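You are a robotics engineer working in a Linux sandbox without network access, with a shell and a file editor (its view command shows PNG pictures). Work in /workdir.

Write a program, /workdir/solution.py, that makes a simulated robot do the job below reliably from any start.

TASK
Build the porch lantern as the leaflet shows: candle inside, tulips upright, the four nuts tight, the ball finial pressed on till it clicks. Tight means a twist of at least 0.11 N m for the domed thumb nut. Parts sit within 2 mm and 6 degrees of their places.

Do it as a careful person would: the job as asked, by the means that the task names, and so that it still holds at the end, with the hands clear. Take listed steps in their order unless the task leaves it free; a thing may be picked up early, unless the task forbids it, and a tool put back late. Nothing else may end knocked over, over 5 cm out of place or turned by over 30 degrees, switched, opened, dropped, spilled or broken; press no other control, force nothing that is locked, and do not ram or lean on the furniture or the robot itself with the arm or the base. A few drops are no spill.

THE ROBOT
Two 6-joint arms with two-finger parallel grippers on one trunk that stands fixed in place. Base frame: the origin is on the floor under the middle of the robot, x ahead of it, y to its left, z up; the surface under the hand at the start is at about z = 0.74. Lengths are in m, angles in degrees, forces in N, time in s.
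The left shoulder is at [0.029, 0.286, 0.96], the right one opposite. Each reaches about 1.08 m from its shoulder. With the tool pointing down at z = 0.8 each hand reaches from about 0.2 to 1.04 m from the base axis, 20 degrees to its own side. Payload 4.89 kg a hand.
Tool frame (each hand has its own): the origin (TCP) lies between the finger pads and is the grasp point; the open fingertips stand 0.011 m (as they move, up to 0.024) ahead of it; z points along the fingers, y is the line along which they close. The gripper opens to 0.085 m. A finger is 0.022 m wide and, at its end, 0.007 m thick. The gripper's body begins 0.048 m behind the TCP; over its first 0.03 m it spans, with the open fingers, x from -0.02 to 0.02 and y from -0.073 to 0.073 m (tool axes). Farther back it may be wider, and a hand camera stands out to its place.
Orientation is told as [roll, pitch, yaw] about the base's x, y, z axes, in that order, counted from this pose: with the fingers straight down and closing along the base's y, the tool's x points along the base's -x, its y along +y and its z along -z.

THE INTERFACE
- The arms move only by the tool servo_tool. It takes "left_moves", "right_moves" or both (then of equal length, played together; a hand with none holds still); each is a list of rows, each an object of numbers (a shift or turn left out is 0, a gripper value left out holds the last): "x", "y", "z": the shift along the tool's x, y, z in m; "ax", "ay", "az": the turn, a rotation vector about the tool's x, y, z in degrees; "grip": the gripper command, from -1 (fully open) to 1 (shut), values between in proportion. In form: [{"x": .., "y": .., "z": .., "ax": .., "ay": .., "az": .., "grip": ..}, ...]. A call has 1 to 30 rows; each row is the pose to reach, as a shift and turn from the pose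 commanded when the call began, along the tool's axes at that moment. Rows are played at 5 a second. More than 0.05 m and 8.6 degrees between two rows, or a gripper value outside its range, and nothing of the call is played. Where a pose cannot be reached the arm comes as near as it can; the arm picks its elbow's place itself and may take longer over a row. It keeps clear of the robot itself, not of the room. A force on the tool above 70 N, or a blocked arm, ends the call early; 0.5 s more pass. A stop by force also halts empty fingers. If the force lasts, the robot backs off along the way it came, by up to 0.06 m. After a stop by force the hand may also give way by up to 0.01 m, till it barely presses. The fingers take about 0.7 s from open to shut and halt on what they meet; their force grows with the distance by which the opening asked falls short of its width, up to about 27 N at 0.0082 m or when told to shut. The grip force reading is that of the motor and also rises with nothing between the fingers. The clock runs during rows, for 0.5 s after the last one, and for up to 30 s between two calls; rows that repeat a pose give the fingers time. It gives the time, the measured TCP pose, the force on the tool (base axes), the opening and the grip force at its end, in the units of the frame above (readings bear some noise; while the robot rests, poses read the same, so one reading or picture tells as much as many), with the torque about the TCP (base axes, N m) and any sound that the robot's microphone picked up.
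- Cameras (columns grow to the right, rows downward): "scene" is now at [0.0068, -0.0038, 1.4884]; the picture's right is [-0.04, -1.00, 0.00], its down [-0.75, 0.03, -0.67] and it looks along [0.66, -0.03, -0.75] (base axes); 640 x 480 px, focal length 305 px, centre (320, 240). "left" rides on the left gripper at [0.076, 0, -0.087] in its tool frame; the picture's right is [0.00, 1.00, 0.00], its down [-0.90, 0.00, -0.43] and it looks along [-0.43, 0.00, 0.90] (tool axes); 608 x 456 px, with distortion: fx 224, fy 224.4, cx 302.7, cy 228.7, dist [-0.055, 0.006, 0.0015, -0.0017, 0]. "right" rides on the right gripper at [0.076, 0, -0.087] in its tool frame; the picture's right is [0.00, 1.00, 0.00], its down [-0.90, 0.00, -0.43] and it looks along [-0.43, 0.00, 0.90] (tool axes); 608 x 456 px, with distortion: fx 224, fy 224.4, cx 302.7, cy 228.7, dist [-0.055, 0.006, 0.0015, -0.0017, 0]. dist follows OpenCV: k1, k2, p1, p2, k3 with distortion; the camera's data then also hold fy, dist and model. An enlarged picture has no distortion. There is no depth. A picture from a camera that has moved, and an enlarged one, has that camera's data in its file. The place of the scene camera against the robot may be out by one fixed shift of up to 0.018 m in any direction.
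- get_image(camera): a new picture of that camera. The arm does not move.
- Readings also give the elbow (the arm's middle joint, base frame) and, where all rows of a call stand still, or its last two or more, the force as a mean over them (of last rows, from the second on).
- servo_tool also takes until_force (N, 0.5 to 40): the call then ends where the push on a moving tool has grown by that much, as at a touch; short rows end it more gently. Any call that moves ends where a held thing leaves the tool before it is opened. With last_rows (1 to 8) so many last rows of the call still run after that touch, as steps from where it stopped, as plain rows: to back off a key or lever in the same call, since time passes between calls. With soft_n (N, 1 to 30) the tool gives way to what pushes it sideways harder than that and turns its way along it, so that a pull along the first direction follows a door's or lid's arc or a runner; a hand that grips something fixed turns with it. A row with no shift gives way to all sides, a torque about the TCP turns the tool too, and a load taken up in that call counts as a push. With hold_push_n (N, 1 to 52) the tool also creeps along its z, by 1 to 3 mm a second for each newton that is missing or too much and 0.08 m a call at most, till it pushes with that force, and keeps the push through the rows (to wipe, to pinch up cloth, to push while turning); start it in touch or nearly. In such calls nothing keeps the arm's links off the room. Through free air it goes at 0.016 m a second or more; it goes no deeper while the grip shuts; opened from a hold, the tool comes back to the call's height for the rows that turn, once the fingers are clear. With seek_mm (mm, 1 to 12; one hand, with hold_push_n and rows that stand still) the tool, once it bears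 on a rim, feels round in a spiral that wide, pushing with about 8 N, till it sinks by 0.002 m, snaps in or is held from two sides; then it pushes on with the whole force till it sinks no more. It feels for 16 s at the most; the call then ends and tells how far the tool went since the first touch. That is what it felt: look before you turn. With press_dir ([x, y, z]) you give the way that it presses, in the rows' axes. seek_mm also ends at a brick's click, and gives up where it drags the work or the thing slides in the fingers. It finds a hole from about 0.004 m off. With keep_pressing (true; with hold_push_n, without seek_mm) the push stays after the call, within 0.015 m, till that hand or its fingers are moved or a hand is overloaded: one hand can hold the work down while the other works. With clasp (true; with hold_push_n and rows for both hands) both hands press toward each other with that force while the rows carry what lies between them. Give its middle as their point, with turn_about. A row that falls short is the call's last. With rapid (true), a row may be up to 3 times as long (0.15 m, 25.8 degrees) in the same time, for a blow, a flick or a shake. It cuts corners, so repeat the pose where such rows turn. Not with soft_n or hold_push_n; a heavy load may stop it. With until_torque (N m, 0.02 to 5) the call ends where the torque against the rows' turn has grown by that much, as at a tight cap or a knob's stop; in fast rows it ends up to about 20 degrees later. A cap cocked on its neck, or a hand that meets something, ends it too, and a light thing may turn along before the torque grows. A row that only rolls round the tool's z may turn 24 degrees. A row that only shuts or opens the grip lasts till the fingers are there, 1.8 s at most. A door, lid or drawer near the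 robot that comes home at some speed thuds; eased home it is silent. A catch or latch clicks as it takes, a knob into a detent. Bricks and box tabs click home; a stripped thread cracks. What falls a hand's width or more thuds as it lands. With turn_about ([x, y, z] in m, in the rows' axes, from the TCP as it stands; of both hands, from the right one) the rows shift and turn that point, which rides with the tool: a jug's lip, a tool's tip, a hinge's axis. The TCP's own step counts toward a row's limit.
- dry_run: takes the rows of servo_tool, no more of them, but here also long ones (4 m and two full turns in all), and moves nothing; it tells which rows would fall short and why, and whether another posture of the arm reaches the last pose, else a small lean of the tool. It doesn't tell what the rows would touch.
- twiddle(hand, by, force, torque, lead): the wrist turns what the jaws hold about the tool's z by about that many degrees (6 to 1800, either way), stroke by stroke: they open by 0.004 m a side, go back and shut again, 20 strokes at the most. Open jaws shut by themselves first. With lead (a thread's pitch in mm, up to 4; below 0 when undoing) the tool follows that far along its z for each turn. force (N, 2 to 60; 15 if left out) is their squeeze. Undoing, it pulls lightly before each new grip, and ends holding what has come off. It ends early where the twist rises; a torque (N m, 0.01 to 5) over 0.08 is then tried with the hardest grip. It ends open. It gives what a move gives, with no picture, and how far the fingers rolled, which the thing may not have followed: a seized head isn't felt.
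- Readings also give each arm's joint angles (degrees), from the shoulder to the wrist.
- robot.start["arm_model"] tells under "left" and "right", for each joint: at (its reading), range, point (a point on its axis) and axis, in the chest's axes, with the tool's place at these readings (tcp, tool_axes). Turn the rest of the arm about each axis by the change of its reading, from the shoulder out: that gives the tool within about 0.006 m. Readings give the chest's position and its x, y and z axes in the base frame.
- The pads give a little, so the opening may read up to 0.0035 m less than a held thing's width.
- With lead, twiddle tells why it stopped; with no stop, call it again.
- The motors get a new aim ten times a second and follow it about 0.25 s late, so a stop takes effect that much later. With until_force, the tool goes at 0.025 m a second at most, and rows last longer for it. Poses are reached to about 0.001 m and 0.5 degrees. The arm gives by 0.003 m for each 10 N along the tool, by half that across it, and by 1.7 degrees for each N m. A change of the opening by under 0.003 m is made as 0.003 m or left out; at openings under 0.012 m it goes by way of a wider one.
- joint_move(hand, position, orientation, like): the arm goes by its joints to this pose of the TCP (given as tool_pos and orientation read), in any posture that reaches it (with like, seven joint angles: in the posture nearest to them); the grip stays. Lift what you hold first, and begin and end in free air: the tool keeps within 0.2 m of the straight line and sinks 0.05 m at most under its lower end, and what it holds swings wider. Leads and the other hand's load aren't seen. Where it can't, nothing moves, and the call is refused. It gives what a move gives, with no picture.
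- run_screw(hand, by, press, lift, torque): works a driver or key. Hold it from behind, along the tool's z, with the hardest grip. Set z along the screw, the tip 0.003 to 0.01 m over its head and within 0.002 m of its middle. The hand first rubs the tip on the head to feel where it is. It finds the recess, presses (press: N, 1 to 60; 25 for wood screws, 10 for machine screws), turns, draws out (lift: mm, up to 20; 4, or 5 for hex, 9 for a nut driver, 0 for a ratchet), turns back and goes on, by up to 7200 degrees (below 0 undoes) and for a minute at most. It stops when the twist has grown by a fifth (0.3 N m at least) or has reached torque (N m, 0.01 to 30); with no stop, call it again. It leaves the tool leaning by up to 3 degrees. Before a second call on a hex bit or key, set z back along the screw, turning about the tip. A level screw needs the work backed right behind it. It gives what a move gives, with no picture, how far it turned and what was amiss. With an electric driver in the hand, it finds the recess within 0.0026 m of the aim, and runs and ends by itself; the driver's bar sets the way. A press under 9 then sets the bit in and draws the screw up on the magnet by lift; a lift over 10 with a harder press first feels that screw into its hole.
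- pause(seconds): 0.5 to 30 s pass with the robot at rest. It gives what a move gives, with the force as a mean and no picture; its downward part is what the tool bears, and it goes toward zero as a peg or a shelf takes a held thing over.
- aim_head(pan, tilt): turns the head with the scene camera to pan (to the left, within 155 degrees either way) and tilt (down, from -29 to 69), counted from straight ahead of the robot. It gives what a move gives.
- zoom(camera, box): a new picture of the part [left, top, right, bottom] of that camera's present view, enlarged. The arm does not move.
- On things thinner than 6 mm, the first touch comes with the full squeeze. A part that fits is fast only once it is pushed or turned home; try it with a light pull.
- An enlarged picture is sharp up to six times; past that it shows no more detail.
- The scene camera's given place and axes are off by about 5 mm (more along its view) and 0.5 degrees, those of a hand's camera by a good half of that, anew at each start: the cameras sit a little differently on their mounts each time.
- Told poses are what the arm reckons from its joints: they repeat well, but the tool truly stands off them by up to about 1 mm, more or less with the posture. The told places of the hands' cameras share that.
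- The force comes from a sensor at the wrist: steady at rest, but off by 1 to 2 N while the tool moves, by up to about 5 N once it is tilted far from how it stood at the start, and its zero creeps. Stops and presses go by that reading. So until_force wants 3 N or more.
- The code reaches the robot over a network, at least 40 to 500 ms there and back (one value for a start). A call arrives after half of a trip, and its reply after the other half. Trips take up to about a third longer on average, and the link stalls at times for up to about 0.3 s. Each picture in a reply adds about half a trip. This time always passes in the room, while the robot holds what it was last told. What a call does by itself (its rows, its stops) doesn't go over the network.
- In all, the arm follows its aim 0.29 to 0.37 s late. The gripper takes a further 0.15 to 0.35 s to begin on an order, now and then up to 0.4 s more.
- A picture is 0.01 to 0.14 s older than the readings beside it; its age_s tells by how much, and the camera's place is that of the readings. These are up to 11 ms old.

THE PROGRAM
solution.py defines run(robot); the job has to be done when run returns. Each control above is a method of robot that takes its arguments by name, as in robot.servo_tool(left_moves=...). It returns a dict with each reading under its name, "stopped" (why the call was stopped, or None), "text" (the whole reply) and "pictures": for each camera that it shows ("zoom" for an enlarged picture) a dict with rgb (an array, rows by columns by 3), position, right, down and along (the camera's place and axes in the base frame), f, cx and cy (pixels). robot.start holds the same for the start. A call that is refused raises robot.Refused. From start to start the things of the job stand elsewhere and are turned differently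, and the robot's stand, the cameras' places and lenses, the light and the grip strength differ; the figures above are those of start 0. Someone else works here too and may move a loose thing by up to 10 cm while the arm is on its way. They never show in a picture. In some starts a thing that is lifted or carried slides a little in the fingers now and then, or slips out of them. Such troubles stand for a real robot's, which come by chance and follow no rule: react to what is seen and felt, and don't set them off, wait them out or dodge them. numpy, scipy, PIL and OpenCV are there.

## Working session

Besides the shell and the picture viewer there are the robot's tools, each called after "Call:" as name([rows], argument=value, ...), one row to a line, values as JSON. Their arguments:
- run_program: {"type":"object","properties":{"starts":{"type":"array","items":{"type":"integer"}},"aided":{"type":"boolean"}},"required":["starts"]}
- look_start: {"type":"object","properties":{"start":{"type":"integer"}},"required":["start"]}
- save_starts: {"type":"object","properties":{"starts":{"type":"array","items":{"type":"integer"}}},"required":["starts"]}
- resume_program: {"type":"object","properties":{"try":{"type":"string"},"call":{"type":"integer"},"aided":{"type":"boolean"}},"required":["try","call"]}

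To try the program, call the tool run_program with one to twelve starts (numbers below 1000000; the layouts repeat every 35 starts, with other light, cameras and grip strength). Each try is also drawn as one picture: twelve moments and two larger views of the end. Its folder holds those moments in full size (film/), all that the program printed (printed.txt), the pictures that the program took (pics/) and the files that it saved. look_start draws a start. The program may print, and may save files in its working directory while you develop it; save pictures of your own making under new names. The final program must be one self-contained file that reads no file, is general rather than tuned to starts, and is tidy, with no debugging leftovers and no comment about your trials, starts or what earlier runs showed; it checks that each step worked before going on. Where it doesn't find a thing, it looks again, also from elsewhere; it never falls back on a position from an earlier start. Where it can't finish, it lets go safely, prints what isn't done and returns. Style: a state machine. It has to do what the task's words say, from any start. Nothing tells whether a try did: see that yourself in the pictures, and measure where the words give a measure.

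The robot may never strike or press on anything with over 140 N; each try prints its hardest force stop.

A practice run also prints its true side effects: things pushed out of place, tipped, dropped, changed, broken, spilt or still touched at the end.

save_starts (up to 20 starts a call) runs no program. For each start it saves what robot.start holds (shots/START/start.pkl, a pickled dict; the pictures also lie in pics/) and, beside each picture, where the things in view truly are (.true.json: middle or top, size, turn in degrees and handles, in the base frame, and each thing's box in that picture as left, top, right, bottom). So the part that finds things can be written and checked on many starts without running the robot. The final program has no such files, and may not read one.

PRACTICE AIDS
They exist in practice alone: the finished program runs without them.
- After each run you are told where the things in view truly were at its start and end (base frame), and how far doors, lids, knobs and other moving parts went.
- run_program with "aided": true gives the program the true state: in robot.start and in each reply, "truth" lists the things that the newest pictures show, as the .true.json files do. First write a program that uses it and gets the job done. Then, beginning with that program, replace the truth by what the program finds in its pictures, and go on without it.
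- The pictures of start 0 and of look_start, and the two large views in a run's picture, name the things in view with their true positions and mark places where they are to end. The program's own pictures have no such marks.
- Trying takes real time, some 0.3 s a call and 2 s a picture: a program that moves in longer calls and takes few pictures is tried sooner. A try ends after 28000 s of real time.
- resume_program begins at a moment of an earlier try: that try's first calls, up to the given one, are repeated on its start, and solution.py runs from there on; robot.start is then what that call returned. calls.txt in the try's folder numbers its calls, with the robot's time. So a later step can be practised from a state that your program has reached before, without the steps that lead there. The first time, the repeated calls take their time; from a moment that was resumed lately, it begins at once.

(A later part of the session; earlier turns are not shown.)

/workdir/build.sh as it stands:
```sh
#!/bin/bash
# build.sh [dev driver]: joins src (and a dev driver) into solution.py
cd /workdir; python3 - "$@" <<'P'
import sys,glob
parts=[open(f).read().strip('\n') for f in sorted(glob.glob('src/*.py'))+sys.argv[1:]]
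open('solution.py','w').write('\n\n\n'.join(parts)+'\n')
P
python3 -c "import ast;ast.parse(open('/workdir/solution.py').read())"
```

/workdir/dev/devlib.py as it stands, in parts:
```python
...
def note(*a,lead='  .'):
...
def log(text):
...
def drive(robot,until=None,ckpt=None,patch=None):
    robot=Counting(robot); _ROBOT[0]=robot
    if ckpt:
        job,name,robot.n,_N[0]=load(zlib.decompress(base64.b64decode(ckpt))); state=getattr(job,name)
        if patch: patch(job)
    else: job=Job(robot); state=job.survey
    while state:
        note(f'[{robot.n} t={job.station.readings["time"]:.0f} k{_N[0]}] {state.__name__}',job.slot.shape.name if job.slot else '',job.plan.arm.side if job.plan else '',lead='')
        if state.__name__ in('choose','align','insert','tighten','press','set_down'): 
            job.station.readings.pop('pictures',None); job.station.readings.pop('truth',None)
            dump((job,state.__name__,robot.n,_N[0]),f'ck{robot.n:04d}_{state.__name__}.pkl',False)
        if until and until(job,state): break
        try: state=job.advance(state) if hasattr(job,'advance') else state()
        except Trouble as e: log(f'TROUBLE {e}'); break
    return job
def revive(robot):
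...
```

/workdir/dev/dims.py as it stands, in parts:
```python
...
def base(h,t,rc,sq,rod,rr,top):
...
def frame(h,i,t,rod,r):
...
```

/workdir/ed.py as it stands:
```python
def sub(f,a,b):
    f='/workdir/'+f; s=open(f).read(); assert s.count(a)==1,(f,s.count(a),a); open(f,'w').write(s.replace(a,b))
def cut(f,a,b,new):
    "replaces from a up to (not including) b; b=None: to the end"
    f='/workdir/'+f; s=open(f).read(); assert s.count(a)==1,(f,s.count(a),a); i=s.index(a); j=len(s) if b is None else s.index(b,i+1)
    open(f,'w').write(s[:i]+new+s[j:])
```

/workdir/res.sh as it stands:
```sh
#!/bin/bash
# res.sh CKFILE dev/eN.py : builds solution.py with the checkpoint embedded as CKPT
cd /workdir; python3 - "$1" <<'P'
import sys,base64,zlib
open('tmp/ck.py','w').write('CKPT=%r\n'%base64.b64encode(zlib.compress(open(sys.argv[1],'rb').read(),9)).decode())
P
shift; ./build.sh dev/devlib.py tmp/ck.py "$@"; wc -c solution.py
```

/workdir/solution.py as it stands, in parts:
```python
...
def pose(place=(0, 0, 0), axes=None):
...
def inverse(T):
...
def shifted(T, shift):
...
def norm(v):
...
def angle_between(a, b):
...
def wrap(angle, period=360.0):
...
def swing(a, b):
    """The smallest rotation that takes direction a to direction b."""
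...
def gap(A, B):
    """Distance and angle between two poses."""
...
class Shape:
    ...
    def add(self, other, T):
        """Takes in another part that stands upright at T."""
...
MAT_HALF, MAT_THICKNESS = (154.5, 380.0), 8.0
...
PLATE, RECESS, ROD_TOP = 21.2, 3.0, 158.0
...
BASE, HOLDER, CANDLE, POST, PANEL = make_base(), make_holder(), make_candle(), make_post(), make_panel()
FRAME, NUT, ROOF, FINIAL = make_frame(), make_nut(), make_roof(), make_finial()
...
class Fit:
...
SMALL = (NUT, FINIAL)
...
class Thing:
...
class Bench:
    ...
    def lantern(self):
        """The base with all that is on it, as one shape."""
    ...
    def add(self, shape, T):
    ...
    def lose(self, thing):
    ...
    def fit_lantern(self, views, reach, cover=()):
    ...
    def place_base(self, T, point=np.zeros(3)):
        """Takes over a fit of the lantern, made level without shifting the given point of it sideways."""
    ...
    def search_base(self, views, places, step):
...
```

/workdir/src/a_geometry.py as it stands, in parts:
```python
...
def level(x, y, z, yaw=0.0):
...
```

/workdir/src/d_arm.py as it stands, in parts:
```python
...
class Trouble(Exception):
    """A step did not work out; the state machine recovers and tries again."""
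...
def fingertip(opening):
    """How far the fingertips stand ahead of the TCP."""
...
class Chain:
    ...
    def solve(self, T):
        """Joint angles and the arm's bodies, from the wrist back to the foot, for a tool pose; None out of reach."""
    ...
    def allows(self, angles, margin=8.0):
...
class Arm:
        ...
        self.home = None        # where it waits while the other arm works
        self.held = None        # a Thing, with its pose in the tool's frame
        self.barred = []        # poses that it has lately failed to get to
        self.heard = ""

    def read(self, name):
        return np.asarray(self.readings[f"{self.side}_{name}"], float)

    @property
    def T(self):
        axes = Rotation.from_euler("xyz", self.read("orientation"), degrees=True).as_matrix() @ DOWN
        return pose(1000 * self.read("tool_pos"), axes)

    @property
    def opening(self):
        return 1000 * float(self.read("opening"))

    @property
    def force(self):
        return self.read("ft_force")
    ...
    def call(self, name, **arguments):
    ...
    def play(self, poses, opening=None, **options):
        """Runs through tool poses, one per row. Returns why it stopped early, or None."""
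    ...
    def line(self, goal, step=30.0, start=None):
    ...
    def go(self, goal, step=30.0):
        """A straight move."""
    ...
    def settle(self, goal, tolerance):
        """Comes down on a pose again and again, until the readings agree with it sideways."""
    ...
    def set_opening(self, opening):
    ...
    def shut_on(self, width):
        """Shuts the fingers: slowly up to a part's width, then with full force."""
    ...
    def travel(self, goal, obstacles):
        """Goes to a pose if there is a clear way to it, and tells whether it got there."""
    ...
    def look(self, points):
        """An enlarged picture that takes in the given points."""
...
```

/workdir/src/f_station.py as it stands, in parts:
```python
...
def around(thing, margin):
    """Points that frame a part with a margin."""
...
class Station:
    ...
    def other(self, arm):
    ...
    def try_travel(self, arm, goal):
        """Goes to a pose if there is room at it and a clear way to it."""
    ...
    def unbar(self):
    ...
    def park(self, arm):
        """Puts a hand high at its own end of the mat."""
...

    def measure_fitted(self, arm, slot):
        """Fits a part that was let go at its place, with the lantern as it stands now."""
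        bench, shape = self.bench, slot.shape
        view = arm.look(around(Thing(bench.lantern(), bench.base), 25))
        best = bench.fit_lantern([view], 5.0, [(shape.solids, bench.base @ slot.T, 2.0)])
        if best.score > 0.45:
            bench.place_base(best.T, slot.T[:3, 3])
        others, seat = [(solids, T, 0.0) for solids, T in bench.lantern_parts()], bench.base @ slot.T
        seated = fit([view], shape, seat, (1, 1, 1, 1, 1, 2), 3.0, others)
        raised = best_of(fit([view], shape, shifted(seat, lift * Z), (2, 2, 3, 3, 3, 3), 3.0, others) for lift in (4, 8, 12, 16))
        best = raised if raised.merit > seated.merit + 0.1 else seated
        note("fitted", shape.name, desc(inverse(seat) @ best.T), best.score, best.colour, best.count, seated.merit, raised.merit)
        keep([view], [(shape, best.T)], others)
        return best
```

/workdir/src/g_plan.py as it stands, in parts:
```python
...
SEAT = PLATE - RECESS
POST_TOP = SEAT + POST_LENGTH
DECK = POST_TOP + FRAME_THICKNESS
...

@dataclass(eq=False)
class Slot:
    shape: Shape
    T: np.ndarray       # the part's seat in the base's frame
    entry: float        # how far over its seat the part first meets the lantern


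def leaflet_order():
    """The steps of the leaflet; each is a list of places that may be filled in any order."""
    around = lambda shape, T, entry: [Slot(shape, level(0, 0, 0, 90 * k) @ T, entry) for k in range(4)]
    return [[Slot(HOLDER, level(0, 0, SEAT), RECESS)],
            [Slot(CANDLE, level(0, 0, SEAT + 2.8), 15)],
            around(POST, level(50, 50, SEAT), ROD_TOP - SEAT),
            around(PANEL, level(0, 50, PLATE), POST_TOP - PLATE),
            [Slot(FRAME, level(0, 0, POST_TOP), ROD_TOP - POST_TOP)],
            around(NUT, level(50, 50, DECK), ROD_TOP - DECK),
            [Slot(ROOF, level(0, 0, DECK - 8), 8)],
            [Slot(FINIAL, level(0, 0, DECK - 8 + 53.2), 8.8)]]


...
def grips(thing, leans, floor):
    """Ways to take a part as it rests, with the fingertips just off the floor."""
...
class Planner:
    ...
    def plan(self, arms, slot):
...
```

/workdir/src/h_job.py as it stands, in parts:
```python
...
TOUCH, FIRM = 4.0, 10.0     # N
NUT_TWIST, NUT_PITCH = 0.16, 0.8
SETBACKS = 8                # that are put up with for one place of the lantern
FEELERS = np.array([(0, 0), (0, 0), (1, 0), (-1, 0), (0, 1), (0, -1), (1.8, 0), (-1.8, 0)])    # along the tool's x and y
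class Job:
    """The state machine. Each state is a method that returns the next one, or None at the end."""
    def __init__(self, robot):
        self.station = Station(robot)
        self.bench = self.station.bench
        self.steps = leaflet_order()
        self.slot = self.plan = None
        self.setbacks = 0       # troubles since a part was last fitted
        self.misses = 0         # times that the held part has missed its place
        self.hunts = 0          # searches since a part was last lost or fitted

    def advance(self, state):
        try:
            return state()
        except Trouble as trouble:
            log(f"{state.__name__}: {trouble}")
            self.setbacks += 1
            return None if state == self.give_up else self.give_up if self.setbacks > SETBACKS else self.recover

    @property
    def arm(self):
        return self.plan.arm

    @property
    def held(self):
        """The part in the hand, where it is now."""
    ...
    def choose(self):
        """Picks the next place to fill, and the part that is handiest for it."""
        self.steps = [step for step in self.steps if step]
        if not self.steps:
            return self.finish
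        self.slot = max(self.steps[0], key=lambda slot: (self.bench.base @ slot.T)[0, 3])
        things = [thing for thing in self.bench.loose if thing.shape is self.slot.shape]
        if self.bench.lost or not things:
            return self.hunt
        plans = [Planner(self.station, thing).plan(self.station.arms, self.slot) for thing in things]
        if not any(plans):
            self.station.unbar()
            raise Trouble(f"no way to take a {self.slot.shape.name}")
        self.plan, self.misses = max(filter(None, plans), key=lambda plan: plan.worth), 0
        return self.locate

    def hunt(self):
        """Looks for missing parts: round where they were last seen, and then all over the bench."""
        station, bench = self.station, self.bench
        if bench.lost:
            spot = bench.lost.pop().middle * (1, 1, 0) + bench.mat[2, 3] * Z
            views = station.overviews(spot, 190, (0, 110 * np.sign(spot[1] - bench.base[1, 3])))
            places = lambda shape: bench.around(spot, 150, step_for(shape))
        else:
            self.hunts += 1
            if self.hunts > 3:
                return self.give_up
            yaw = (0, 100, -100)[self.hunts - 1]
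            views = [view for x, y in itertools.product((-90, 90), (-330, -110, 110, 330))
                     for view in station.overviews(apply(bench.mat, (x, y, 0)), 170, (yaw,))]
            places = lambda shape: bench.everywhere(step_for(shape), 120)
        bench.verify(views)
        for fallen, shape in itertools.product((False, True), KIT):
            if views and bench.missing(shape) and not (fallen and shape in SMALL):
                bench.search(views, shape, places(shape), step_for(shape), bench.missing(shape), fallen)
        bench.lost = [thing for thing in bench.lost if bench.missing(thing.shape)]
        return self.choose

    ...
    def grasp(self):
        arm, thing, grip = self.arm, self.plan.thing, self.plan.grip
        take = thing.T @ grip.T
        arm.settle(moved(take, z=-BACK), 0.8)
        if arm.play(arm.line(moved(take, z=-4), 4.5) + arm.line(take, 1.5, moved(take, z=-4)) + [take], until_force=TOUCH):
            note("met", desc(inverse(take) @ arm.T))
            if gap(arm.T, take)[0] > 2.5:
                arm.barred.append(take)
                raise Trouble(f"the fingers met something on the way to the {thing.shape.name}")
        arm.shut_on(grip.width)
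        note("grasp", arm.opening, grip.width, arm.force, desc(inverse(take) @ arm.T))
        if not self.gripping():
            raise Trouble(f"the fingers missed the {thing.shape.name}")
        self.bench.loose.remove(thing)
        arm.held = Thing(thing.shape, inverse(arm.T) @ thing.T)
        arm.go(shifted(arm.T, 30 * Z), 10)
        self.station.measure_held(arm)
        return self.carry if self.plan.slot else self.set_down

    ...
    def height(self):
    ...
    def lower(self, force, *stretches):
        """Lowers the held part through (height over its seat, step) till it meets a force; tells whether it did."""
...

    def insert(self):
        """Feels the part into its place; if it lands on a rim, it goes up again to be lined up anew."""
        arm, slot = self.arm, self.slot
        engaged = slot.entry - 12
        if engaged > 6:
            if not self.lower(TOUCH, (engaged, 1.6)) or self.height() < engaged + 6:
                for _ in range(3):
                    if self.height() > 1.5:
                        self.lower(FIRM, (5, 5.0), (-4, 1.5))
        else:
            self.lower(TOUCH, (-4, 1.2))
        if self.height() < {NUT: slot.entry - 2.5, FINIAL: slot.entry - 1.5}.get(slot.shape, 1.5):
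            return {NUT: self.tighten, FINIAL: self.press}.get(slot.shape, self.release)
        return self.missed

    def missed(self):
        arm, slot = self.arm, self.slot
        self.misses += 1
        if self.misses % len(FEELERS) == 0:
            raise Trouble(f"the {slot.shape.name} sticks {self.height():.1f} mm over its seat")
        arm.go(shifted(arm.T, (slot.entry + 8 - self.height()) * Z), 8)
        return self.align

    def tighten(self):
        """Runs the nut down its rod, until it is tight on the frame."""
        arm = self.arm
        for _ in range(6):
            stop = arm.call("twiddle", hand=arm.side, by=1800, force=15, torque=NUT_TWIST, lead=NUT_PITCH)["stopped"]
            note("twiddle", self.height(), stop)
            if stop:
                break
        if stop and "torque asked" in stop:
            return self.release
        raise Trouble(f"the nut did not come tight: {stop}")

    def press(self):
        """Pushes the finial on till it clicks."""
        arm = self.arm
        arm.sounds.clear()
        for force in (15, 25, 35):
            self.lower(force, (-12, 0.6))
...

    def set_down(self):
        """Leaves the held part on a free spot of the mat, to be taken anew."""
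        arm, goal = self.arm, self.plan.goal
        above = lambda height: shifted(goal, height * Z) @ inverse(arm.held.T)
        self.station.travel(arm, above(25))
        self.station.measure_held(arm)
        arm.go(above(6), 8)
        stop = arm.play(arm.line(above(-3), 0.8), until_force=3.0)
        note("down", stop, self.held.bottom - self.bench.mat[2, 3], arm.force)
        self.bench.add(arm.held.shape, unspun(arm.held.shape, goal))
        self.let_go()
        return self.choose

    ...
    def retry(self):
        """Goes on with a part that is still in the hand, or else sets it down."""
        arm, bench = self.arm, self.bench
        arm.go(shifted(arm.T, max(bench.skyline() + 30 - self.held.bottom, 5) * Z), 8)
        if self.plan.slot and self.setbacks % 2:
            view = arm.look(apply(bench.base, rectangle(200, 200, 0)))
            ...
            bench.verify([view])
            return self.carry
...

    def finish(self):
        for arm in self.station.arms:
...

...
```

```bash
cd /workdir; cut -c1-300 runs/022_start22/log.txt | grep -v "verify" | head -120
```

```text
  . twiddle 0.12 None 1050.0 7 900.9 [('base', -180.0, 0.828), ('rame', -90.0, 0.892)]
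  . twiddle 0.12 None 900.0 6 964.1 [('base', -180.0, 0.828), ('rame', -90.0, 0.892)]
  . twiddle 0.12 the twist at the wrist rose to the torque asked for 200.0 4 999.6 [('base', -180.0, 0.828), ('rame', -90.0, 0.892)]
  . twiddle 0.14 the twist at the wrist rose to the torque asked for 0.0 2 1012.0 [('base', -180.0, 0.828), ('rame', -90.0, 0.892)]
  . twiddle 0.16 the twist at the wrist rose to the torque asked for 1.0 2 1024.8 [('base', -180.0, 0.828), ('rame', -90.0, 0.892)]
  . twiddle 0.16 the twist at the wrist rose to the torque asked for 0.0 2 1037.4 [('base', -180.0, 0.828), ('rame', -90.0, 0.892)]
  . twiddle 0.2 the twist at the wrist rose to the torque asked for 0.0 2 1050.0 [('base', -180.0, 0.828), ('rame', -90.0, 0.892)]
  . twiddle 0.24 None 90.0 2 1059.1 [('base', -180.0, 0.828), ('rame', -90.0, 0.892)]
  . -3 [-0.06 -0.07 -0.1 ] 3.0 [('base', -180.0, 0.828), ('rame', -90.0, 0.892)]
  . -6 [-0.08  0.   -0.13] 5.8 [('base', -180.0, 0.828), ('rame', -90.0, 0.892)]
  . -9 [-0.04 -0.03 -0.15] 9.2 [('base', -180.0, 0.828), ('rame', -90.0, 0.892)]
  . -12 [-0.07 -0.08 -0.13] 11.9 [('base', -180.0, 0.828), ('rame', -90.0, 0.892)]
  . -15 [ 0.04  0.02 -0.11] 15.1 [('base', -180.0, 0.828), ('rame', -90.0, 0.892)]
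  . -18 [ 0.02  0.   -0.1 ] 18.2 [('base', -180.0, 0.828), ('rame', -90.0, 0.892)]
  . -21 [ 0.04 -0.04 -0.07] 20.6 [('base', -180.0, 0.828), ('rame', -90.0, 0.892)]
  . -24 [ 0.09 -0.08 -0.06] 24.3 [('base', -180.0, 0.828), ('rame', -90.0, 0.892)]
  . -27 [-0.04 -0.03 -0.06] 26.8 [('base', -180.0, 0.828), ('rame', -90.0, 0.892)]
  . -30 [-0.05 -0.05 -0.07] 30.3 [('base', -180.0, 0.828), ('rame', -90.0, 0.892)]
  . -33 [ 0.13  0.   -0.03] 32.8 [('base', -180.0, 0.828), ('rame', -90.0, 0.892)]
  . 2 [ 0.05 -0.01  0.03] 1.8 [('base', -180.0, 0.828), ('rame', -90.0, 0.892)]
  . 4 [0.02 0.16 0.03] 3.8 [('base', -180.0, 0.828), ('rame', -90.0, 0.892)]
  . 6 [0.12 0.04 0.06] 6.0 [('base', -180.0, 0.828), ('rame', -90.0, 0.892)]
  . 8 [0.12 0.1  0.05] 8.1 [('base', -180.0, 0.828), ('rame', -90.0, 0.892)]
  . 10 [-0.01 -0.07  0.05] 10.2 [('base', -180.0, 0.828), ('rame', -90.0, 0.892)]
  . 12 [-0.03 -0.03  0.07] 11.8 [('base', 180.0, 0.828), ('rame', -90.0, 0.892)]
  . 14 [0.04 0.06 0.06] 14.0 [('base', 179.0, 0.828), ('rame', -90.0, 0.892)]
  . 16 [0.   0.   0.05] 15.9 [('base', 179.0, 0.828), ('rame', -90.0, 0.892)]
  . 18 [-0.01 -0.14  0.09] 18.3 [('base', 179.0, 0.828), ('rame', -90.0, 0.892)]
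  . 20 [ 0.05 -0.05  0.07] 19.7 [('base', 179.0, 0.828), ('rame', -90.0, 0.892)]
  . 22 [-0.02  0.07  0.11] 22.1 [('base', 179.0, 0.828), ('rame', -90.0, 0.892)]
  . 24 [-0.08 -0.08 -0.01] 24.1 [('base', 178.0, 0.828), ('rame', -92.0, 0.892)]
  . 26 [-0.08  0.05  0.1 ] 25.9 [('base', 177.0, 0.828), ('rame', -93.0, 0.892)]
  . 28 [-0.01 -0.12  0.1 ] 27.8 [('base', 177.0, 0.828), ('rame', -93.0, 0.892)]
  . 30 [-0.04  0.04  0.09] 30.1 [('base', 177.0, 0.828), ('rame', -93.0, 0.892)]
  . 32 [ 0.01 -0.02  0.11] 32.1 [('base', 177.0, 0.828), ('rame', -93.0, 0.892)]
  . 34 [-0.08 -0.05  0.1 ] 34.1 [('base', 177.0, 0.828), ('rame', -93.0, 0.892)]
  . 36 [-0.06  0.01  0.11] 36.0 [('base', 177.0, 0.828), ('rame', -93.0, 0.892)]
  . 38 [-0.12  0.01  0.1 ] 38.0 [('base', 177.0, 0.828), ('rame', -93.0, 0.892)]
  . 40 [-0.22 -0.1   0.07] 39.9 [('base', 177.0, 0.828), ('rame', -93.0, 0.892)]
  . 42 [-0.14 -0.11  0.09] 41.9 [('base', 176.0, 0.828), ('rame', -93.0, 0.892)]
  . twiddle 0.2 None 40.0 2 1125.8 [('base', 177.0, 0.828), ('rame', -93.0, 0.892)]
  . twiddle 0.3 None 40.0 1 1132.9 [('base', 175.0, 0.828), ('rame', -95.0, 0.892)]
  . twiddle 0.4 None 40.0 1 1145.9 [('base', 175.0, 0.828), ('rame', -95.0, 0.892)]
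```

```bash
cd /workdir; cat > dev/e11.py <<'E'
def run(robot):
    job=revive(robot)
    for a in job.station.arms: a.barred=[]; a.heard=''
    a=job.arm
    a.call('aim_head',pan=130,tilt=0); a.call('get_image',camera='scene'); a.call('zoom',camera='right',box=[0,0,100,75])
    def yaw(all=False):
        r=a.call('zoom',camera=a.side,box=[240,220,370,320])
        if all: note([(t['name'],t['centre']) for t in r['truth']])
        return [(t['name'][-4:],t['yaw'],t['centre']) for t in r['truth'] if ('nut' in t['name'] and t['centre'][2]>.85) or 'frame' in t['name']]
    yaw(True)
    def tw(by,torque,force=15):
        r=a.call("twiddle", hand=a.side, by=by, force=force, torque=torque, lead=.8)
        note('twiddle',torque,r['stopped'],r['fingers rolled'],r['strokes'],r['time'],yaw()); return r['stopped']
    while not tw(1800,.07): pass
    for t in (.09,.11,.13,.16,.16,.18,.2,.2): tw(40,t)
    t0=a.read('torque'); a.shut_on(16.2); T=a.T; note(t0,a.read('torque'),a.read('grip_force'))
    for k in range(1,12):
        a.play([T@level(0,0,0,-4.0*k)]*3); note(-4*k,a.read('torque')-t0,a.force,a.opening,yaw())
    T=a.T
    for k in range(1,16):
        a.play([T@level(0,0,0,4.0*k)]*3); note(4*k,a.read('torque')-t0,a.force,a.opening,yaw())
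    for t in (.16,.2,.24): tw(40,t)
E
./res.sh runs/016_start22/ck0346_tighten.pkl dev/e11.py
```

```text
111702 solution.py
```

Call:
resume_program(try="016_start22", call=346, aided=true)

```text
start 22: the program ran to its end; ended at 1182 s after 86 calls; force stops 0; side effects: none; picture: runs/023_start22/film.png
truly, at the start (base frame, m): lantern base middle [0.554, -0.05, 0.828], turned 180.0 degrees; candle holder middle [0.497, -0.33, 0.758], turned 162.0 degrees; battery candle middle [0.42, 0.026, 0.776], turned 110.0 degrees; grooved corner post middle [0.595, 0.08, 0.809], turned -90.0 degrees; tulip panel middle [0.57, -0.2, 0.807], turned -90.0 degrees; grooved corner post middle [0.675, 0.08, 0.809], turned -90.0 degrees; tulip panel middle [0.615, -0.2, 0.807], turned -90.0 degrees; grooved corner post middle [0.595, 0.14, 0.809], turned 0.0 degrees; tulip panel middle [0.66, -0.2, 0.807], turned -90.0 degrees; grooved corner post middle [0.675, 0.14, 0.809], turned 0.0 degrees; tulip panel middle [0.705, -0.2, 0.807], turned -90.0 degrees; lantern top frame middle [0.67, 0.255, 0.766], turned -90.0 degrees; lantern roof middle [0.758, -0.362, 0.779], turned -41.0 degrees; domed thumb nut middle [0.538, -0.245, 0.756], turned -53.0 degrees; domed thumb nut middle [0.669, 0.018, 0.756], turned 45.0 degrees; domed thumb nut middle [0.548, 0.136, 0.756], turned 80.0 degrees
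truly, at the end (base frame, m): lantern base middle [0.554, -0.052, 0.828], turned 176.0 degrees; candle holder middle [0.554, -0.053, 0.776], turned 175.0 degrees; battery candle middle [0.553, -0.052, 0.801], turned 122.0 degrees; grooved corner post middle [0.607, -0.006, 0.827], turned 175.0 degrees; tulip panel middle [0.603, -0.057, 0.828], turned -94.0 degrees; grooved corner post middle [0.507, 0.001, 0.827], turned -94.0 degrees; tulip panel middle [0.557, -0.002, 0.828], turned 176.0 degrees; grooved corner post middle [0.6, -0.106, 0.827], turned 85.0 degrees; tulip panel middle [0.55, -0.102, 0.828], turned 176.0 degrees; grooved corner post middle [0.5, -0.098, 0.827], turned -4.0 degrees; tulip panel middle [0.504, -0.049, 0.828], turned -94.0 degrees; lantern top frame middle [0.554, -0.053, 0.892], turned -94.0 degrees; lantern roof middle [0.76, -0.362, 0.779], turned -40.0 degrees; domed thumb nut middle [0.538, -0.245, 0.756], turned -53.0 degrees; domed thumb nut middle [0.607, 0.116, 0.756], turned 80.0 degrees; domed thumb nut middle [0.6, -0.106, 0.907], turned -36.0 degrees
```

```bash
cd /workdir; cut -c1-400 runs/023_start22/log.txt | grep -v "verify" | head -120
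```

```text
  . EXTRA get_image {'taken': ''}
  . [('lantern base', [0.554, -0.05, 0.828]), ('candle holder', [0.554, -0.05, 0.776]), ('battery candle', [0.554, -0.05, 0.801]), ('grooved corner post', [0.604, 0.0, 0.827]), ('tulip panel', [0.604, -0.051, 0.828]), ('grooved corner post', [0.504, 0.0, 0.827]), ('tulip panel', [0.554, 0.0, 0.828]), ('grooved corner post', [0.604, -0.1, 0.827]), ('tulip panel', [0.554, -0.1, 0.828]), ('grooved co
  . twiddle 0.07 None 1050.0 7 904.5 [('rame', -90.0, [0.554, -0.051, 0.892]), (' nut', 22.0, [0.604, -0.1, 0.91])]
  . twiddle 0.07 None 900.0 6 967.2 [('rame', -90.0, [0.554, -0.051, 0.892]), (' nut', -157.0, [0.604, -0.101, 0.908])]
  . twiddle 0.07 the twist at the wrist rose to the torque asked for 200.0 4 1001.7 [('rame', -90.0, [0.554, -0.051, 0.892]), (' nut', -8.0, [0.604, -0.101, 0.907])]
  . twiddle 0.09 the twist at the wrist rose to the torque asked for 0.0 2 1014.1 [('rame', -90.0, [0.554, -0.051, 0.892]), (' nut', -11.0, [0.604, -0.101, 0.907])]
  . twiddle 0.11 the twist at the wrist rose to the torque asked for 0.0 2 1026.5 [('rame', -90.0, [0.554, -0.051, 0.892]), (' nut', -16.0, [0.604, -0.101, 0.907])]
  . twiddle 0.13 the twist at the wrist rose to the torque asked for 0.0 2 1039.2 [('rame', -90.0, [0.554, -0.051, 0.892]), (' nut', -21.0, [0.604, -0.101, 0.907])]
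  . twiddle 0.16 the twist at the wrist rose to the torque asked for 0.0 2 1052.0 [('rame', -90.0, [0.554, -0.051, 0.892]), (' nut', -28.0, [0.604, -0.101, 0.907])]
  . twiddle 0.16 the twist at the wrist rose to the torque asked for 0.0 2 1064.4 [('rame', -90.0, [0.554, -0.051, 0.892]), (' nut', -30.0, [0.604, -0.101, 0.907])]
  . twiddle 0.18 the twist at the wrist rose to the torque asked for 0.0 2 1077.0 [('rame', -90.0, [0.554, -0.051, 0.892]), (' nut', -30.0, [0.604, -0.101, 0.907])]
  . twiddle 0.2 None 40.0 1 1084.0 [('rame', -90.0, [0.555, -0.051, 0.892]), (' nut', -31.0, [0.604, -0.101, 0.907])]
  . twiddle 0.2 the twist at the wrist rose to the torque asked for 0.0 2 1096.7 [('rame', -90.0, [0.555, -0.051, 0.892]), (' nut', -31.0, [0.604, -0.101, 0.907])]
  . [ 0.08 -0.06 -0.01] [ 0.13 -0.06  0.03] 23.6
  . -4 [-0.1  -0.09 -0.09] [-1.1 -0.1 -0.7] 14.7 [('rame', -90.0, [0.555, -0.051, 0.892]), (' nut', -31.0, [0.604, -0.101, 0.907])]
  . -8 [-0.05 -0.07 -0.14] [-0.8 -0.4  0. ] 15.2 [('rame', -90.0, [0.554, -0.051, 0.892]), (' nut', -30.0, [0.604, -0.101, 0.907])]
  . -12 [-0.03 -0.17 -0.1 ] [-1.5 -0.5 -0.2] 15.2 [('rame', -90.0, [0.554, -0.051, 0.892]), (' nut', -27.0, [0.604, -0.101, 0.907])]
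  . -16 [ 0.03 -0.01 -0.06] [-0.5 -0.9  0.1] 15.2 [('rame', -90.0, [0.554, -0.051, 0.892]), (' nut', -23.0, [0.604, -0.101, 0.907])]
  . -20 [-0.1   0.02 -0.06] [-0.5  0.   0. ] 15.2 [('rame', -90.0, [0.554, -0.051, 0.892]), (' nut', -18.0, [0.604, -0.101, 0.907])]
  . -24 [ 0.02 -0.07 -0.07] [-2.8 -3.6 -0.2] 15.2 [('rame', -90.0, [0.555, -0.051, 0.892]), (' nut', -15.0, [0.605, -0.101, 0.907])]
  . -28 [ 0.   -0.08 -0.02] [ 0.7 -1.   1.8] 15.2 [('rame', -90.0, [0.555, -0.051, 0.892]), (' nut', -11.0, [0.605, -0.101, 0.907])]
  . -32 [-0.12 -0.11 -0.04] [1.6 1.3 3.1] 15.2 [('rame', -90.0, [0.555, -0.051, 0.892]), (' nut', -7.0, [0.605, -0.101, 0.907])]
  . -36 [ 0.09 -0.16 -0.04] [ 4.9 -0.7  3.2] 15.2 [('rame', -90.0, [0.554, -0.051, 0.892]), (' nut', -2.0, [0.604, -0.101, 0.908])]
  . -40 [ 0.01 -0.03 -0.05] [5.  0.3 4.7] 15.2 [('rame', -90.0, [0.554, -0.051, 0.892]), (' nut', 2.0, [0.604, -0.101, 0.908])]
  . -44 [-0.1  -0.12 -0.03] [ 3.4 -0.4  3.4] 15.2 [('rame', -90.0, [0.554, -0.051, 0.892]), (' nut', 6.0, [0.604, -0.101, 0.907])]
  . 4 [-0.09 -0.09  0.01] [ 3.5 -0.3  4.2] 14.7 [('rame', -90.0, [0.554, -0.051, 0.892]), (' nut', 4.0, [0.604, -0.101, 0.907])]
  . 8 [ 0.   -0.2   0.04] [ 3.3 -0.4  3.8] 14.7 [('rame', -90.0, [0.554, -0.051, 0.892]), (' nut', 1.0, [0.604, -0.101, 0.907])]
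  . 12 [ 0.05 -0.07  0.04] [1.2 1.2 5.4] 14.7 [('rame', -90.0, [0.554, -0.051, 0.892]), (' nut', -3.0, [0.604, -0.101, 0.907])]
  . 16 [ 0.02 -0.19  0.05] [1.1 1.8 4.8] 14.7 [('rame', -90.0, [0.554, -0.051, 0.892]), (' nut', -7.0, [0.604, -0.101, 0.907])]
  . 20 [-0.01 -0.13  0.06] [1.3 0.9 2.3] 14.7 [('rame', -90.0, [0.554, -0.051, 0.892]), (' nut', -10.0, [0.604, -0.101, 0.907])]
  . 24 [-0.12 -0.09  0.06] [-2.3  2.1  3.8] 14.7 [('rame', -90.0, [0.555, -0.051, 0.892]), (' nut', -14.0, [0.604, -0.102, 0.907])]
  . 28 [-0.01 -0.14  0.08] [-0.8 -0.4  2.7] 14.7 [('rame', -90.0, [0.555, -0.051, 0.892]), (' nut', -17.0, [0.604, -0.101, 0.907])]
  . 32 [-0.07 -0.04  0.09] [-3.   0.4  3.7] 14.7 [('rame', -90.0, [0.555, -0.051, 0.892]), (' nut', -20.0, [0.605, -0.101, 0.907])]
  . 36 [0.05 0.   0.11] [-3.1 -2.2  0.8] 15.2 [('rame', -90.0, [0.555, -0.051, 0.892]), (' nut', -24.0, [0.604, -0.101, 0.907])]
  . 40 [-0.01 -0.08  0.15] [-3.1 -2.4  0.4] 15.2 [('rame', -91.0, [0.555, -0.051, 0.892]), (' nut', -27.0, [0.604, -0.101, 0.907])]
  . 44 [-0.07 -0.02  0.15] [-3.4 -2.7  0.2] 15.2 [('rame', -91.0, [0.555, -0.051, 0.892]), (' nut', -29.0, [0.604, -0.101, 0.907])]
  . 48 [0.   0.05 0.12] [-2.9 -0.1  0.2] 15.6 [('rame', -90.0, [0.556, -0.051, 0.892]), (' nut', -30.0, [0.605, -0.101, 0.907])]
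  . 52 [-0.09 -0.12  0.04] [-1.9  0.4 -2.2] 15.6 [('rame', -91.0, [0.556, -0.05, 0.892]), (' nut', -31.0, [0.604, -0.101, 0.908])]
  . 56 [-0.03 -0.12  0.11] [-1.8 -1.1 -1. ] 16.1 [('rame', -92.0, [0.556, -0.05, 0.892]), (' nut', -32.0, [0.604, -0.101, 0.908])]
  . 60 [-0.07 -0.11  0.07] [-0.9 -2.  -0.4] 16.1 [('rame', -92.0, [0.556, -0.05, 0.892]), (' nut', -32.0, [0.604, -0.102, 0.908])]
  . twiddle 0.16 the twist at the wrist rose to the torque asked for 20.0 2 1154.6 [('rame', -93.0, [0.555, -0.052, 0.892]), (' nut', -34.0, [0.601, -0.105, 0.907])]
  . twiddle 0.2 the twist at the wrist rose to the torque asked for 0.0 2 1167.3 [('rame', -94.0, [0.554, -0.052, 0.892]), (' nut', -35.0, [0.601, -0.105, 0.907])]
  . twiddle 0.24 None 40.0 2 1181.8 [('rame', -94.0, [0.554, -0.053, 0.892]), (' nut', -36.0, [0.6, -0.106, 0.907])]
```

```bash
cd /workdir
python3 - <<'E'
from ed import *
cut('src/h_job.py','NUT_TWIST, NUT_PITCH','SETBACKS = 8','''PRESS = 32.0                # N, the most that the finial is pressed with
PITCH = 0.8                 # of the rods' thread
TIGHT, UTMOST = 0.13, 0.2   # N m: the twist that a nut has to stand, and more than the fingers can give
''')
cut('src/h_job.py','''        self.hunts = 0          # searches''','''    @property
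    def arm(''','''        self.hunts = 0          # searches since a part was last lost or fitted
        self.fast = False       # whether the nut at hand is tight, or the finial has clicked

    def advance(self, state):
        try:
            return state()
        except Trouble as trouble:
            log(f"{state.__name__}: {trouble}")
            self.setbacks += 1
            if state in (self.abort, self.finish):
                return self.report
            return self.abort if self.setbacks > SETBACKS + 3 else self.recover

''')
sub('src/h_job.py','''        if not self.steps:
            return self.finish''','''        if not self.steps or self.setbacks > SETBACKS:
            return self.finish''')
sub('src/h_job.py','''                return self.give_up
''','''                return self.finish
''')
cut('src/h_job.py','''    def insert(self):''','''    def set_down(''','''    def insert(self):
        """Feels the part into its place; if it lands on a rim, it goes up again to be lined up anew."""
        slot = self.slot
        self.arm.heard, self.fast, engaged = "", False, slot.entry - 12
        if engaged > 6:
            if not self.lower(TOUCH, (engaged, 1.6)) or self.height() < engaged + 6:
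                for _ in range(3):
                    if self.height() > slot.sunk:
                        self.lower(FIRM, (5, 5.0), (-4, 1.5))
        else:
            self.lower(TOUCH, (-4, 1.2))
        if self.height() > slot.sunk:
            return self.missed
        return {NUT: self.run_down, FINIAL: self.press}.get(slot.shape, self.release)

    def missed(self):
        arm, slot = self.arm, self.slot
        self.misses += 1
        if self.misses % len(FEELERS) == 0:
            raise Trouble(f"the {slot.shape.name} sticks {self.height():.1f} mm over its seat")
        arm.go(shifted(arm.T, (slot.entry + 8 - self.height()) * Z), 8)
        return self.align

    def twist(self, angle, torque, lead=0.0):
        """Turns the nut between the fingers, and tells whether it has stood the torque."""
        reply = self.arm.call("twiddle", hand=self.arm.side, by=angle, force=27, torque=torque, lead=lead)
        note("twiddle", angle, torque, reply["fingers rolled"], reply["strokes"], reply["stopped"], nut_truth(self))
        return "torque asked" in (reply["stopped"] or "")

    def run_down(self):
        """Runs the nut down its rod, until it bears on the frame."""
        self.arm.held = None
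        for _ in range(4):
            if self.twist(1800, TIGHT, PITCH):
                break
        return self.release

    def tighten(self):
        """Gives the nut all that the fingers can, and then proves that it is tight."""
        self.straddle(0.0)
        for _ in range(2):
            self.twist(25, UTMOST)
        self.fast = self.twist(15, TIGHT)
        self.setbacks += not self.fast
        return self.release

    def ease_off(self):
        """Turns a nut that has stuck high on its rod back a little, to run it down anew."""
        self.setbacks += 1
        self.straddle(self.proud)
        self.twist(-200, UTMOST, -PITCH)
        return self.run_down

    def straddle(self, height):
        """Brings the open fingers round the nut on its rod, closing across the lantern's diagonal if they can."""
        arm, seat = self.arm, shifted(self.bench.base @ self.slot.T, height * Z)
        grip = grips(Thing(NUT, seat), [0], seat[2, 3])[0].T
        takes = [seat @ level(0, 0, 0, yaw) @ grip for yaw in (45, 225, 135, 315)]
        for take in sorted(takes[:2], key=lambda T: gap(T, arm.T)[1]) + takes[2:]:
            solved = arm.chain.solve(take)
            if solved and arm.chain.allows(solved[0], 8.0) and abs(solved[0][5]) < 135 and self.station.try_travel(arm, shifted(take, 36 * Z)):
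                self.station.find_lantern(arm, self.slot)
                take = shifted(take, (self.bench.base @ self.slot.T - seat)[:3, 3] * (1, 1, 0))
                arm.settle(shifted(take, 20 * Z), 0.4)
                if not arm.play(arm.line(take, 3.0) + [take], until_force=TOUCH):
                    return
        raise Trouble("no way to get round the nut")

    def press(self):
        """Pushes the finial on, as far as the fingers' hold on it allows."""
        self.lower(PRESS, (-6, 0.6))
        self.fast = self.arm.clicked
        return self.release

    def push_home(self):
        """Presses on the finial with the shut fingers till it clicks."""
        arm, seat = self.arm, self.bench.base @ self.slot.T
        crown = Thing(FINIAL, seat).top
        axes = swing(arm.T[:3, 2], -Z) @ arm.T[:3, :3]
        at = lambda height: pose((*seat[:2, 3], crown + fingertip(0) + height), axes)
        arm.set_opening(0)
        self.station.travel(arm, at(22))
        arm.settle(at(14), 0.6)
        pressed = arm.play(arm.line(at(-14), 1.0), until_force=PRESS)
        note("push", pressed, arm.heard, arm.T[2, 3] - at(0)[2, 3])
        self.fast = arm.clicked or bool(pressed)
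        self.setbacks += not self.fast
        arm.go(at(25), 8)
        return self.release

    def let_go(self):
        arm = self.arm
        arm.set_opening(self.plan.grip.gape)
        arm.held = None
        arm.go(shifted(arm.T, 50 * Z), 12)

    def release(self):
        self.let_go()
        return self.check

    def check(self):
        """Looks whether the part sits in its place; if it doesn't, it is taken anew."""
        bench, slot, shape = self.bench, self.slot, self.slot.shape
        best = self.station.measure_fitted(self.arm, slot)
        off = inverse(bench.base @ slot.T) @ best.T
        self.proud, in_line = off[2, 3], norm(off[:2, 3]) < 3.0 and angle_between(off[:3, 2], Z) < 5
        if best.merit < 0.3:
            bench.lose(Thing(shape, bench.base @ slot.T))
            raise Trouble(f"the {shape.name} is not in its place")
        if shape in SMALL and in_line and self.proud < slot.sunk and not self.fast:
            if self.setbacks > SETBACKS:
                return self.finish
            return self.push_home if shape is FINIAL else self.tighten if self.proud < 2.0 else self.ease_off
        if not in_line or self.proud > 3.5:
            bench.add(shape, best.T)
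            raise Trouble(f"the {shape.name} does not sit right")
        bench.fitted.append(Thing(shape, slot.T))
        self.steps[0].remove(slot)
        self.setbacks = self.hunts = 0
        self.station.unbar()
        log(f"fitted a {shape.name}")
        return self.choose

''')
sub('src/h_job.py','''        if self.plan.slot and self.setbacks % 2:''','''        if self.plan.slot and self.setbacks % 2 and self.setbacks <= SETBACKS:''')
cut('src/h_job.py','''    def finish(self):''',None,'''    def abort(self):
        """Lowers whatever is still in a hand till it rests on something, and lets it go."""
        for arm in self.station.arms:
            if arm.held:
                floor = shifted(arm.T, (self.bench.mat[2, 3] - MAT_THICKNESS - Thing(arm.held.shape, arm.T @ arm.held.T).bottom) * Z)
                arm.play(arm.line(floor, 4.0), until_force=TOUCH)
                self.let_go()
        return self.finish

    def finish(self):
        for arm in self.station.arms if self.bench.mat is not None else ():
            self.station.park(arm)
        return self.report

    def report(self):
        undone = [slot.shape.name for step in self.steps for slot in step]
        log("not done: " + ", ".join(undone) if undone else "the lantern is built")


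def run(robot):
    job = Job(robot)
    state = job.survey
    while state:
        state = job.advance(state)
''')
sub('src/h_job.py','''        self.fast = False  ''','''        self.proud = 0.0        # how far over its seat the part at hand was last seen
        self.fast = False  ''')
sub('src/d_arm.py','''    @property
    def roll(self):
        return float(self.read("joint angles")[-1])
''','''    @property
    def clicked(self):
        return "snap" in self.heard or "click" in self.heard
''')
sub('src/g_plan.py','''    entry: float        # how far over its seat the part first meets the lantern
''','''    entry: float        # how far over its seat the part first meets the lantern
    sunk: float = 2.5   # a part that gets down to this height has found its place
''')
cut('src/g_plan.py','''    around = lambda shape, T, entry''','''@dataclass
class Hold''','''    all_round = lambda shape, T, *depths: [Slot(shape, level(0, 0, 0, 90 * k) @ T, *depths) for k in range(4)]
    return [[Slot(HOLDER, level(0, 0, SEAT), RECESS, 1.6)],
            [Slot(CANDLE, level(0, 0, SEAT + 2.8), 15)],
            all_round(POST, level(50, 50, SEAT), ROD_TOP - SEAT, 1.6),
            all_round(PANEL, level(0, 50, PLATE), POST_TOP - PLATE),
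            [Slot(FRAME, level(0, 0, POST_TOP), ROD_TOP - POST_TOP)],
            all_round(NUT, level(50, 50, DECK), ROD_TOP - DECK, 7.5),
            [Slot(ROOF, level(0, 0, DECK - 8), 8, 3.5)],
            [Slot(FINIAL, level(0, 0, DECK - 8 + 53.2), 9.0, 7.0)]]


''')
cut('src/f_station.py','''    def measure_fitted(''','''        others, seat =''','''    def find_lantern(self, arm, slot):
        """Brings the lantern's place up to date, after a part was put in a slot."""
        bench = self.bench
        view = arm.look(around(Thing(bench.lantern(), bench.base), 25))
        best = bench.fit_lantern([view], 5.0, [(slot.shape.solids, bench.base @ slot.T, 2.0)])
        if best.score < 0.45:
            best = Fit(bench.search_base([view], bench.around(bench.base[:3, 3], 60, 4), 4))
        if best.T is None:
            raise Trouble("the lantern is not where it was")
        bench.place_base(best.T, slot.T[:3, 3])
        return view

    def measure_fitted(self, arm, slot):
        """Fits a part that was let go at its place."""
        bench, shape, view = self.bench, slot.shape, self.find_lantern(arm, slot)
''')
E
cat >> dev/devlib.py <<'E'
def nut_truth(job):
    a=job.arm; rb=a.robot
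    if 'truth' not in rb.last: return ''
    if not getattr(job,'away',0):
        job.away=1; rb.aim_head(pan=130,tilt=0); rb.get_image(camera='scene')
    o=job.station.other(a)
    if job.away!=o.side: job.away=o.side; rb.zoom(camera=o.side,box=[0,380,100,455])
    r=rb.zoom(camera=a.side,box=[240,220,370,320]); p=(job.bench.base@job.slot.T)[:2,3]/1000
    fr=[t['yaw'] for t in r['truth'] if 'base' in t['name']]
    return [f"REL {wrap(t['yaw']-fr[0]-180):.0f} base {fr[0]}" for t in r['truth'] if 'nut' in t['name'] and norm(t['centre'][:2]-p)<.02 and fr]
E
sed -i "s/in('choose','align','insert','tighten','press','set_down')/in('choose','align','insert','tighten','run_down','press','set_down','recover')/" dev/devlib.py
sed -i 's/note("grasp", arm.opening,/note("grasp", arm.read("grip_force"), arm.opening,/' src/h_job.py
./build.sh dev/devlib.py dev/e7.py; python3 -m pyflakes solution.py 2>/dev/null | head
```

```text
(no output)
```

```bash
cd /workdir && wc -l src/* && ls dev && cat build.sh && cat dev/e7.py
```

```text
    15 src/0_head.py
   158 src/a_geometry.py
   224 src/b_shapes.py
   355 src/c_vision.py
   312 src/d_arm.py
   332 src/e_bench.py
   212 src/f_station.py
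   199 src/g_plan.py
   384 src/h_job.py
  2191 total
cal1.py
col.py
devlib.py
dims.py
dims2.py
e1.py
e10.py
e11.py
e2.py
e3.py
e4.py
e5.py
e6.py
e7.py
e8.py
e9.py
explib.py
fx.py
off.py
t1.py
t2.py
t3.py
t4.py
t5.py
t6.py
t7.py
t8.py
t9.py
#!/bin/bash
# build.sh [dev driver]: joins src (and a dev driver) into solution.py
cd /workdir; python3 - "$@" <<'P'
import sys,glob
parts=[open(f).read().strip('\n') for f in sorted(glob.glob('src/*.py'))+sys.argv[1:]]
open('solution.py','w').write('\n\n\n'.join(parts)+'\n')
P
python3 -c "import ast;ast.parse(open('/workdir/solution.py').read())"
def run(robot):
    drive(robot,ckpt=globals().get('CKPT'))
```

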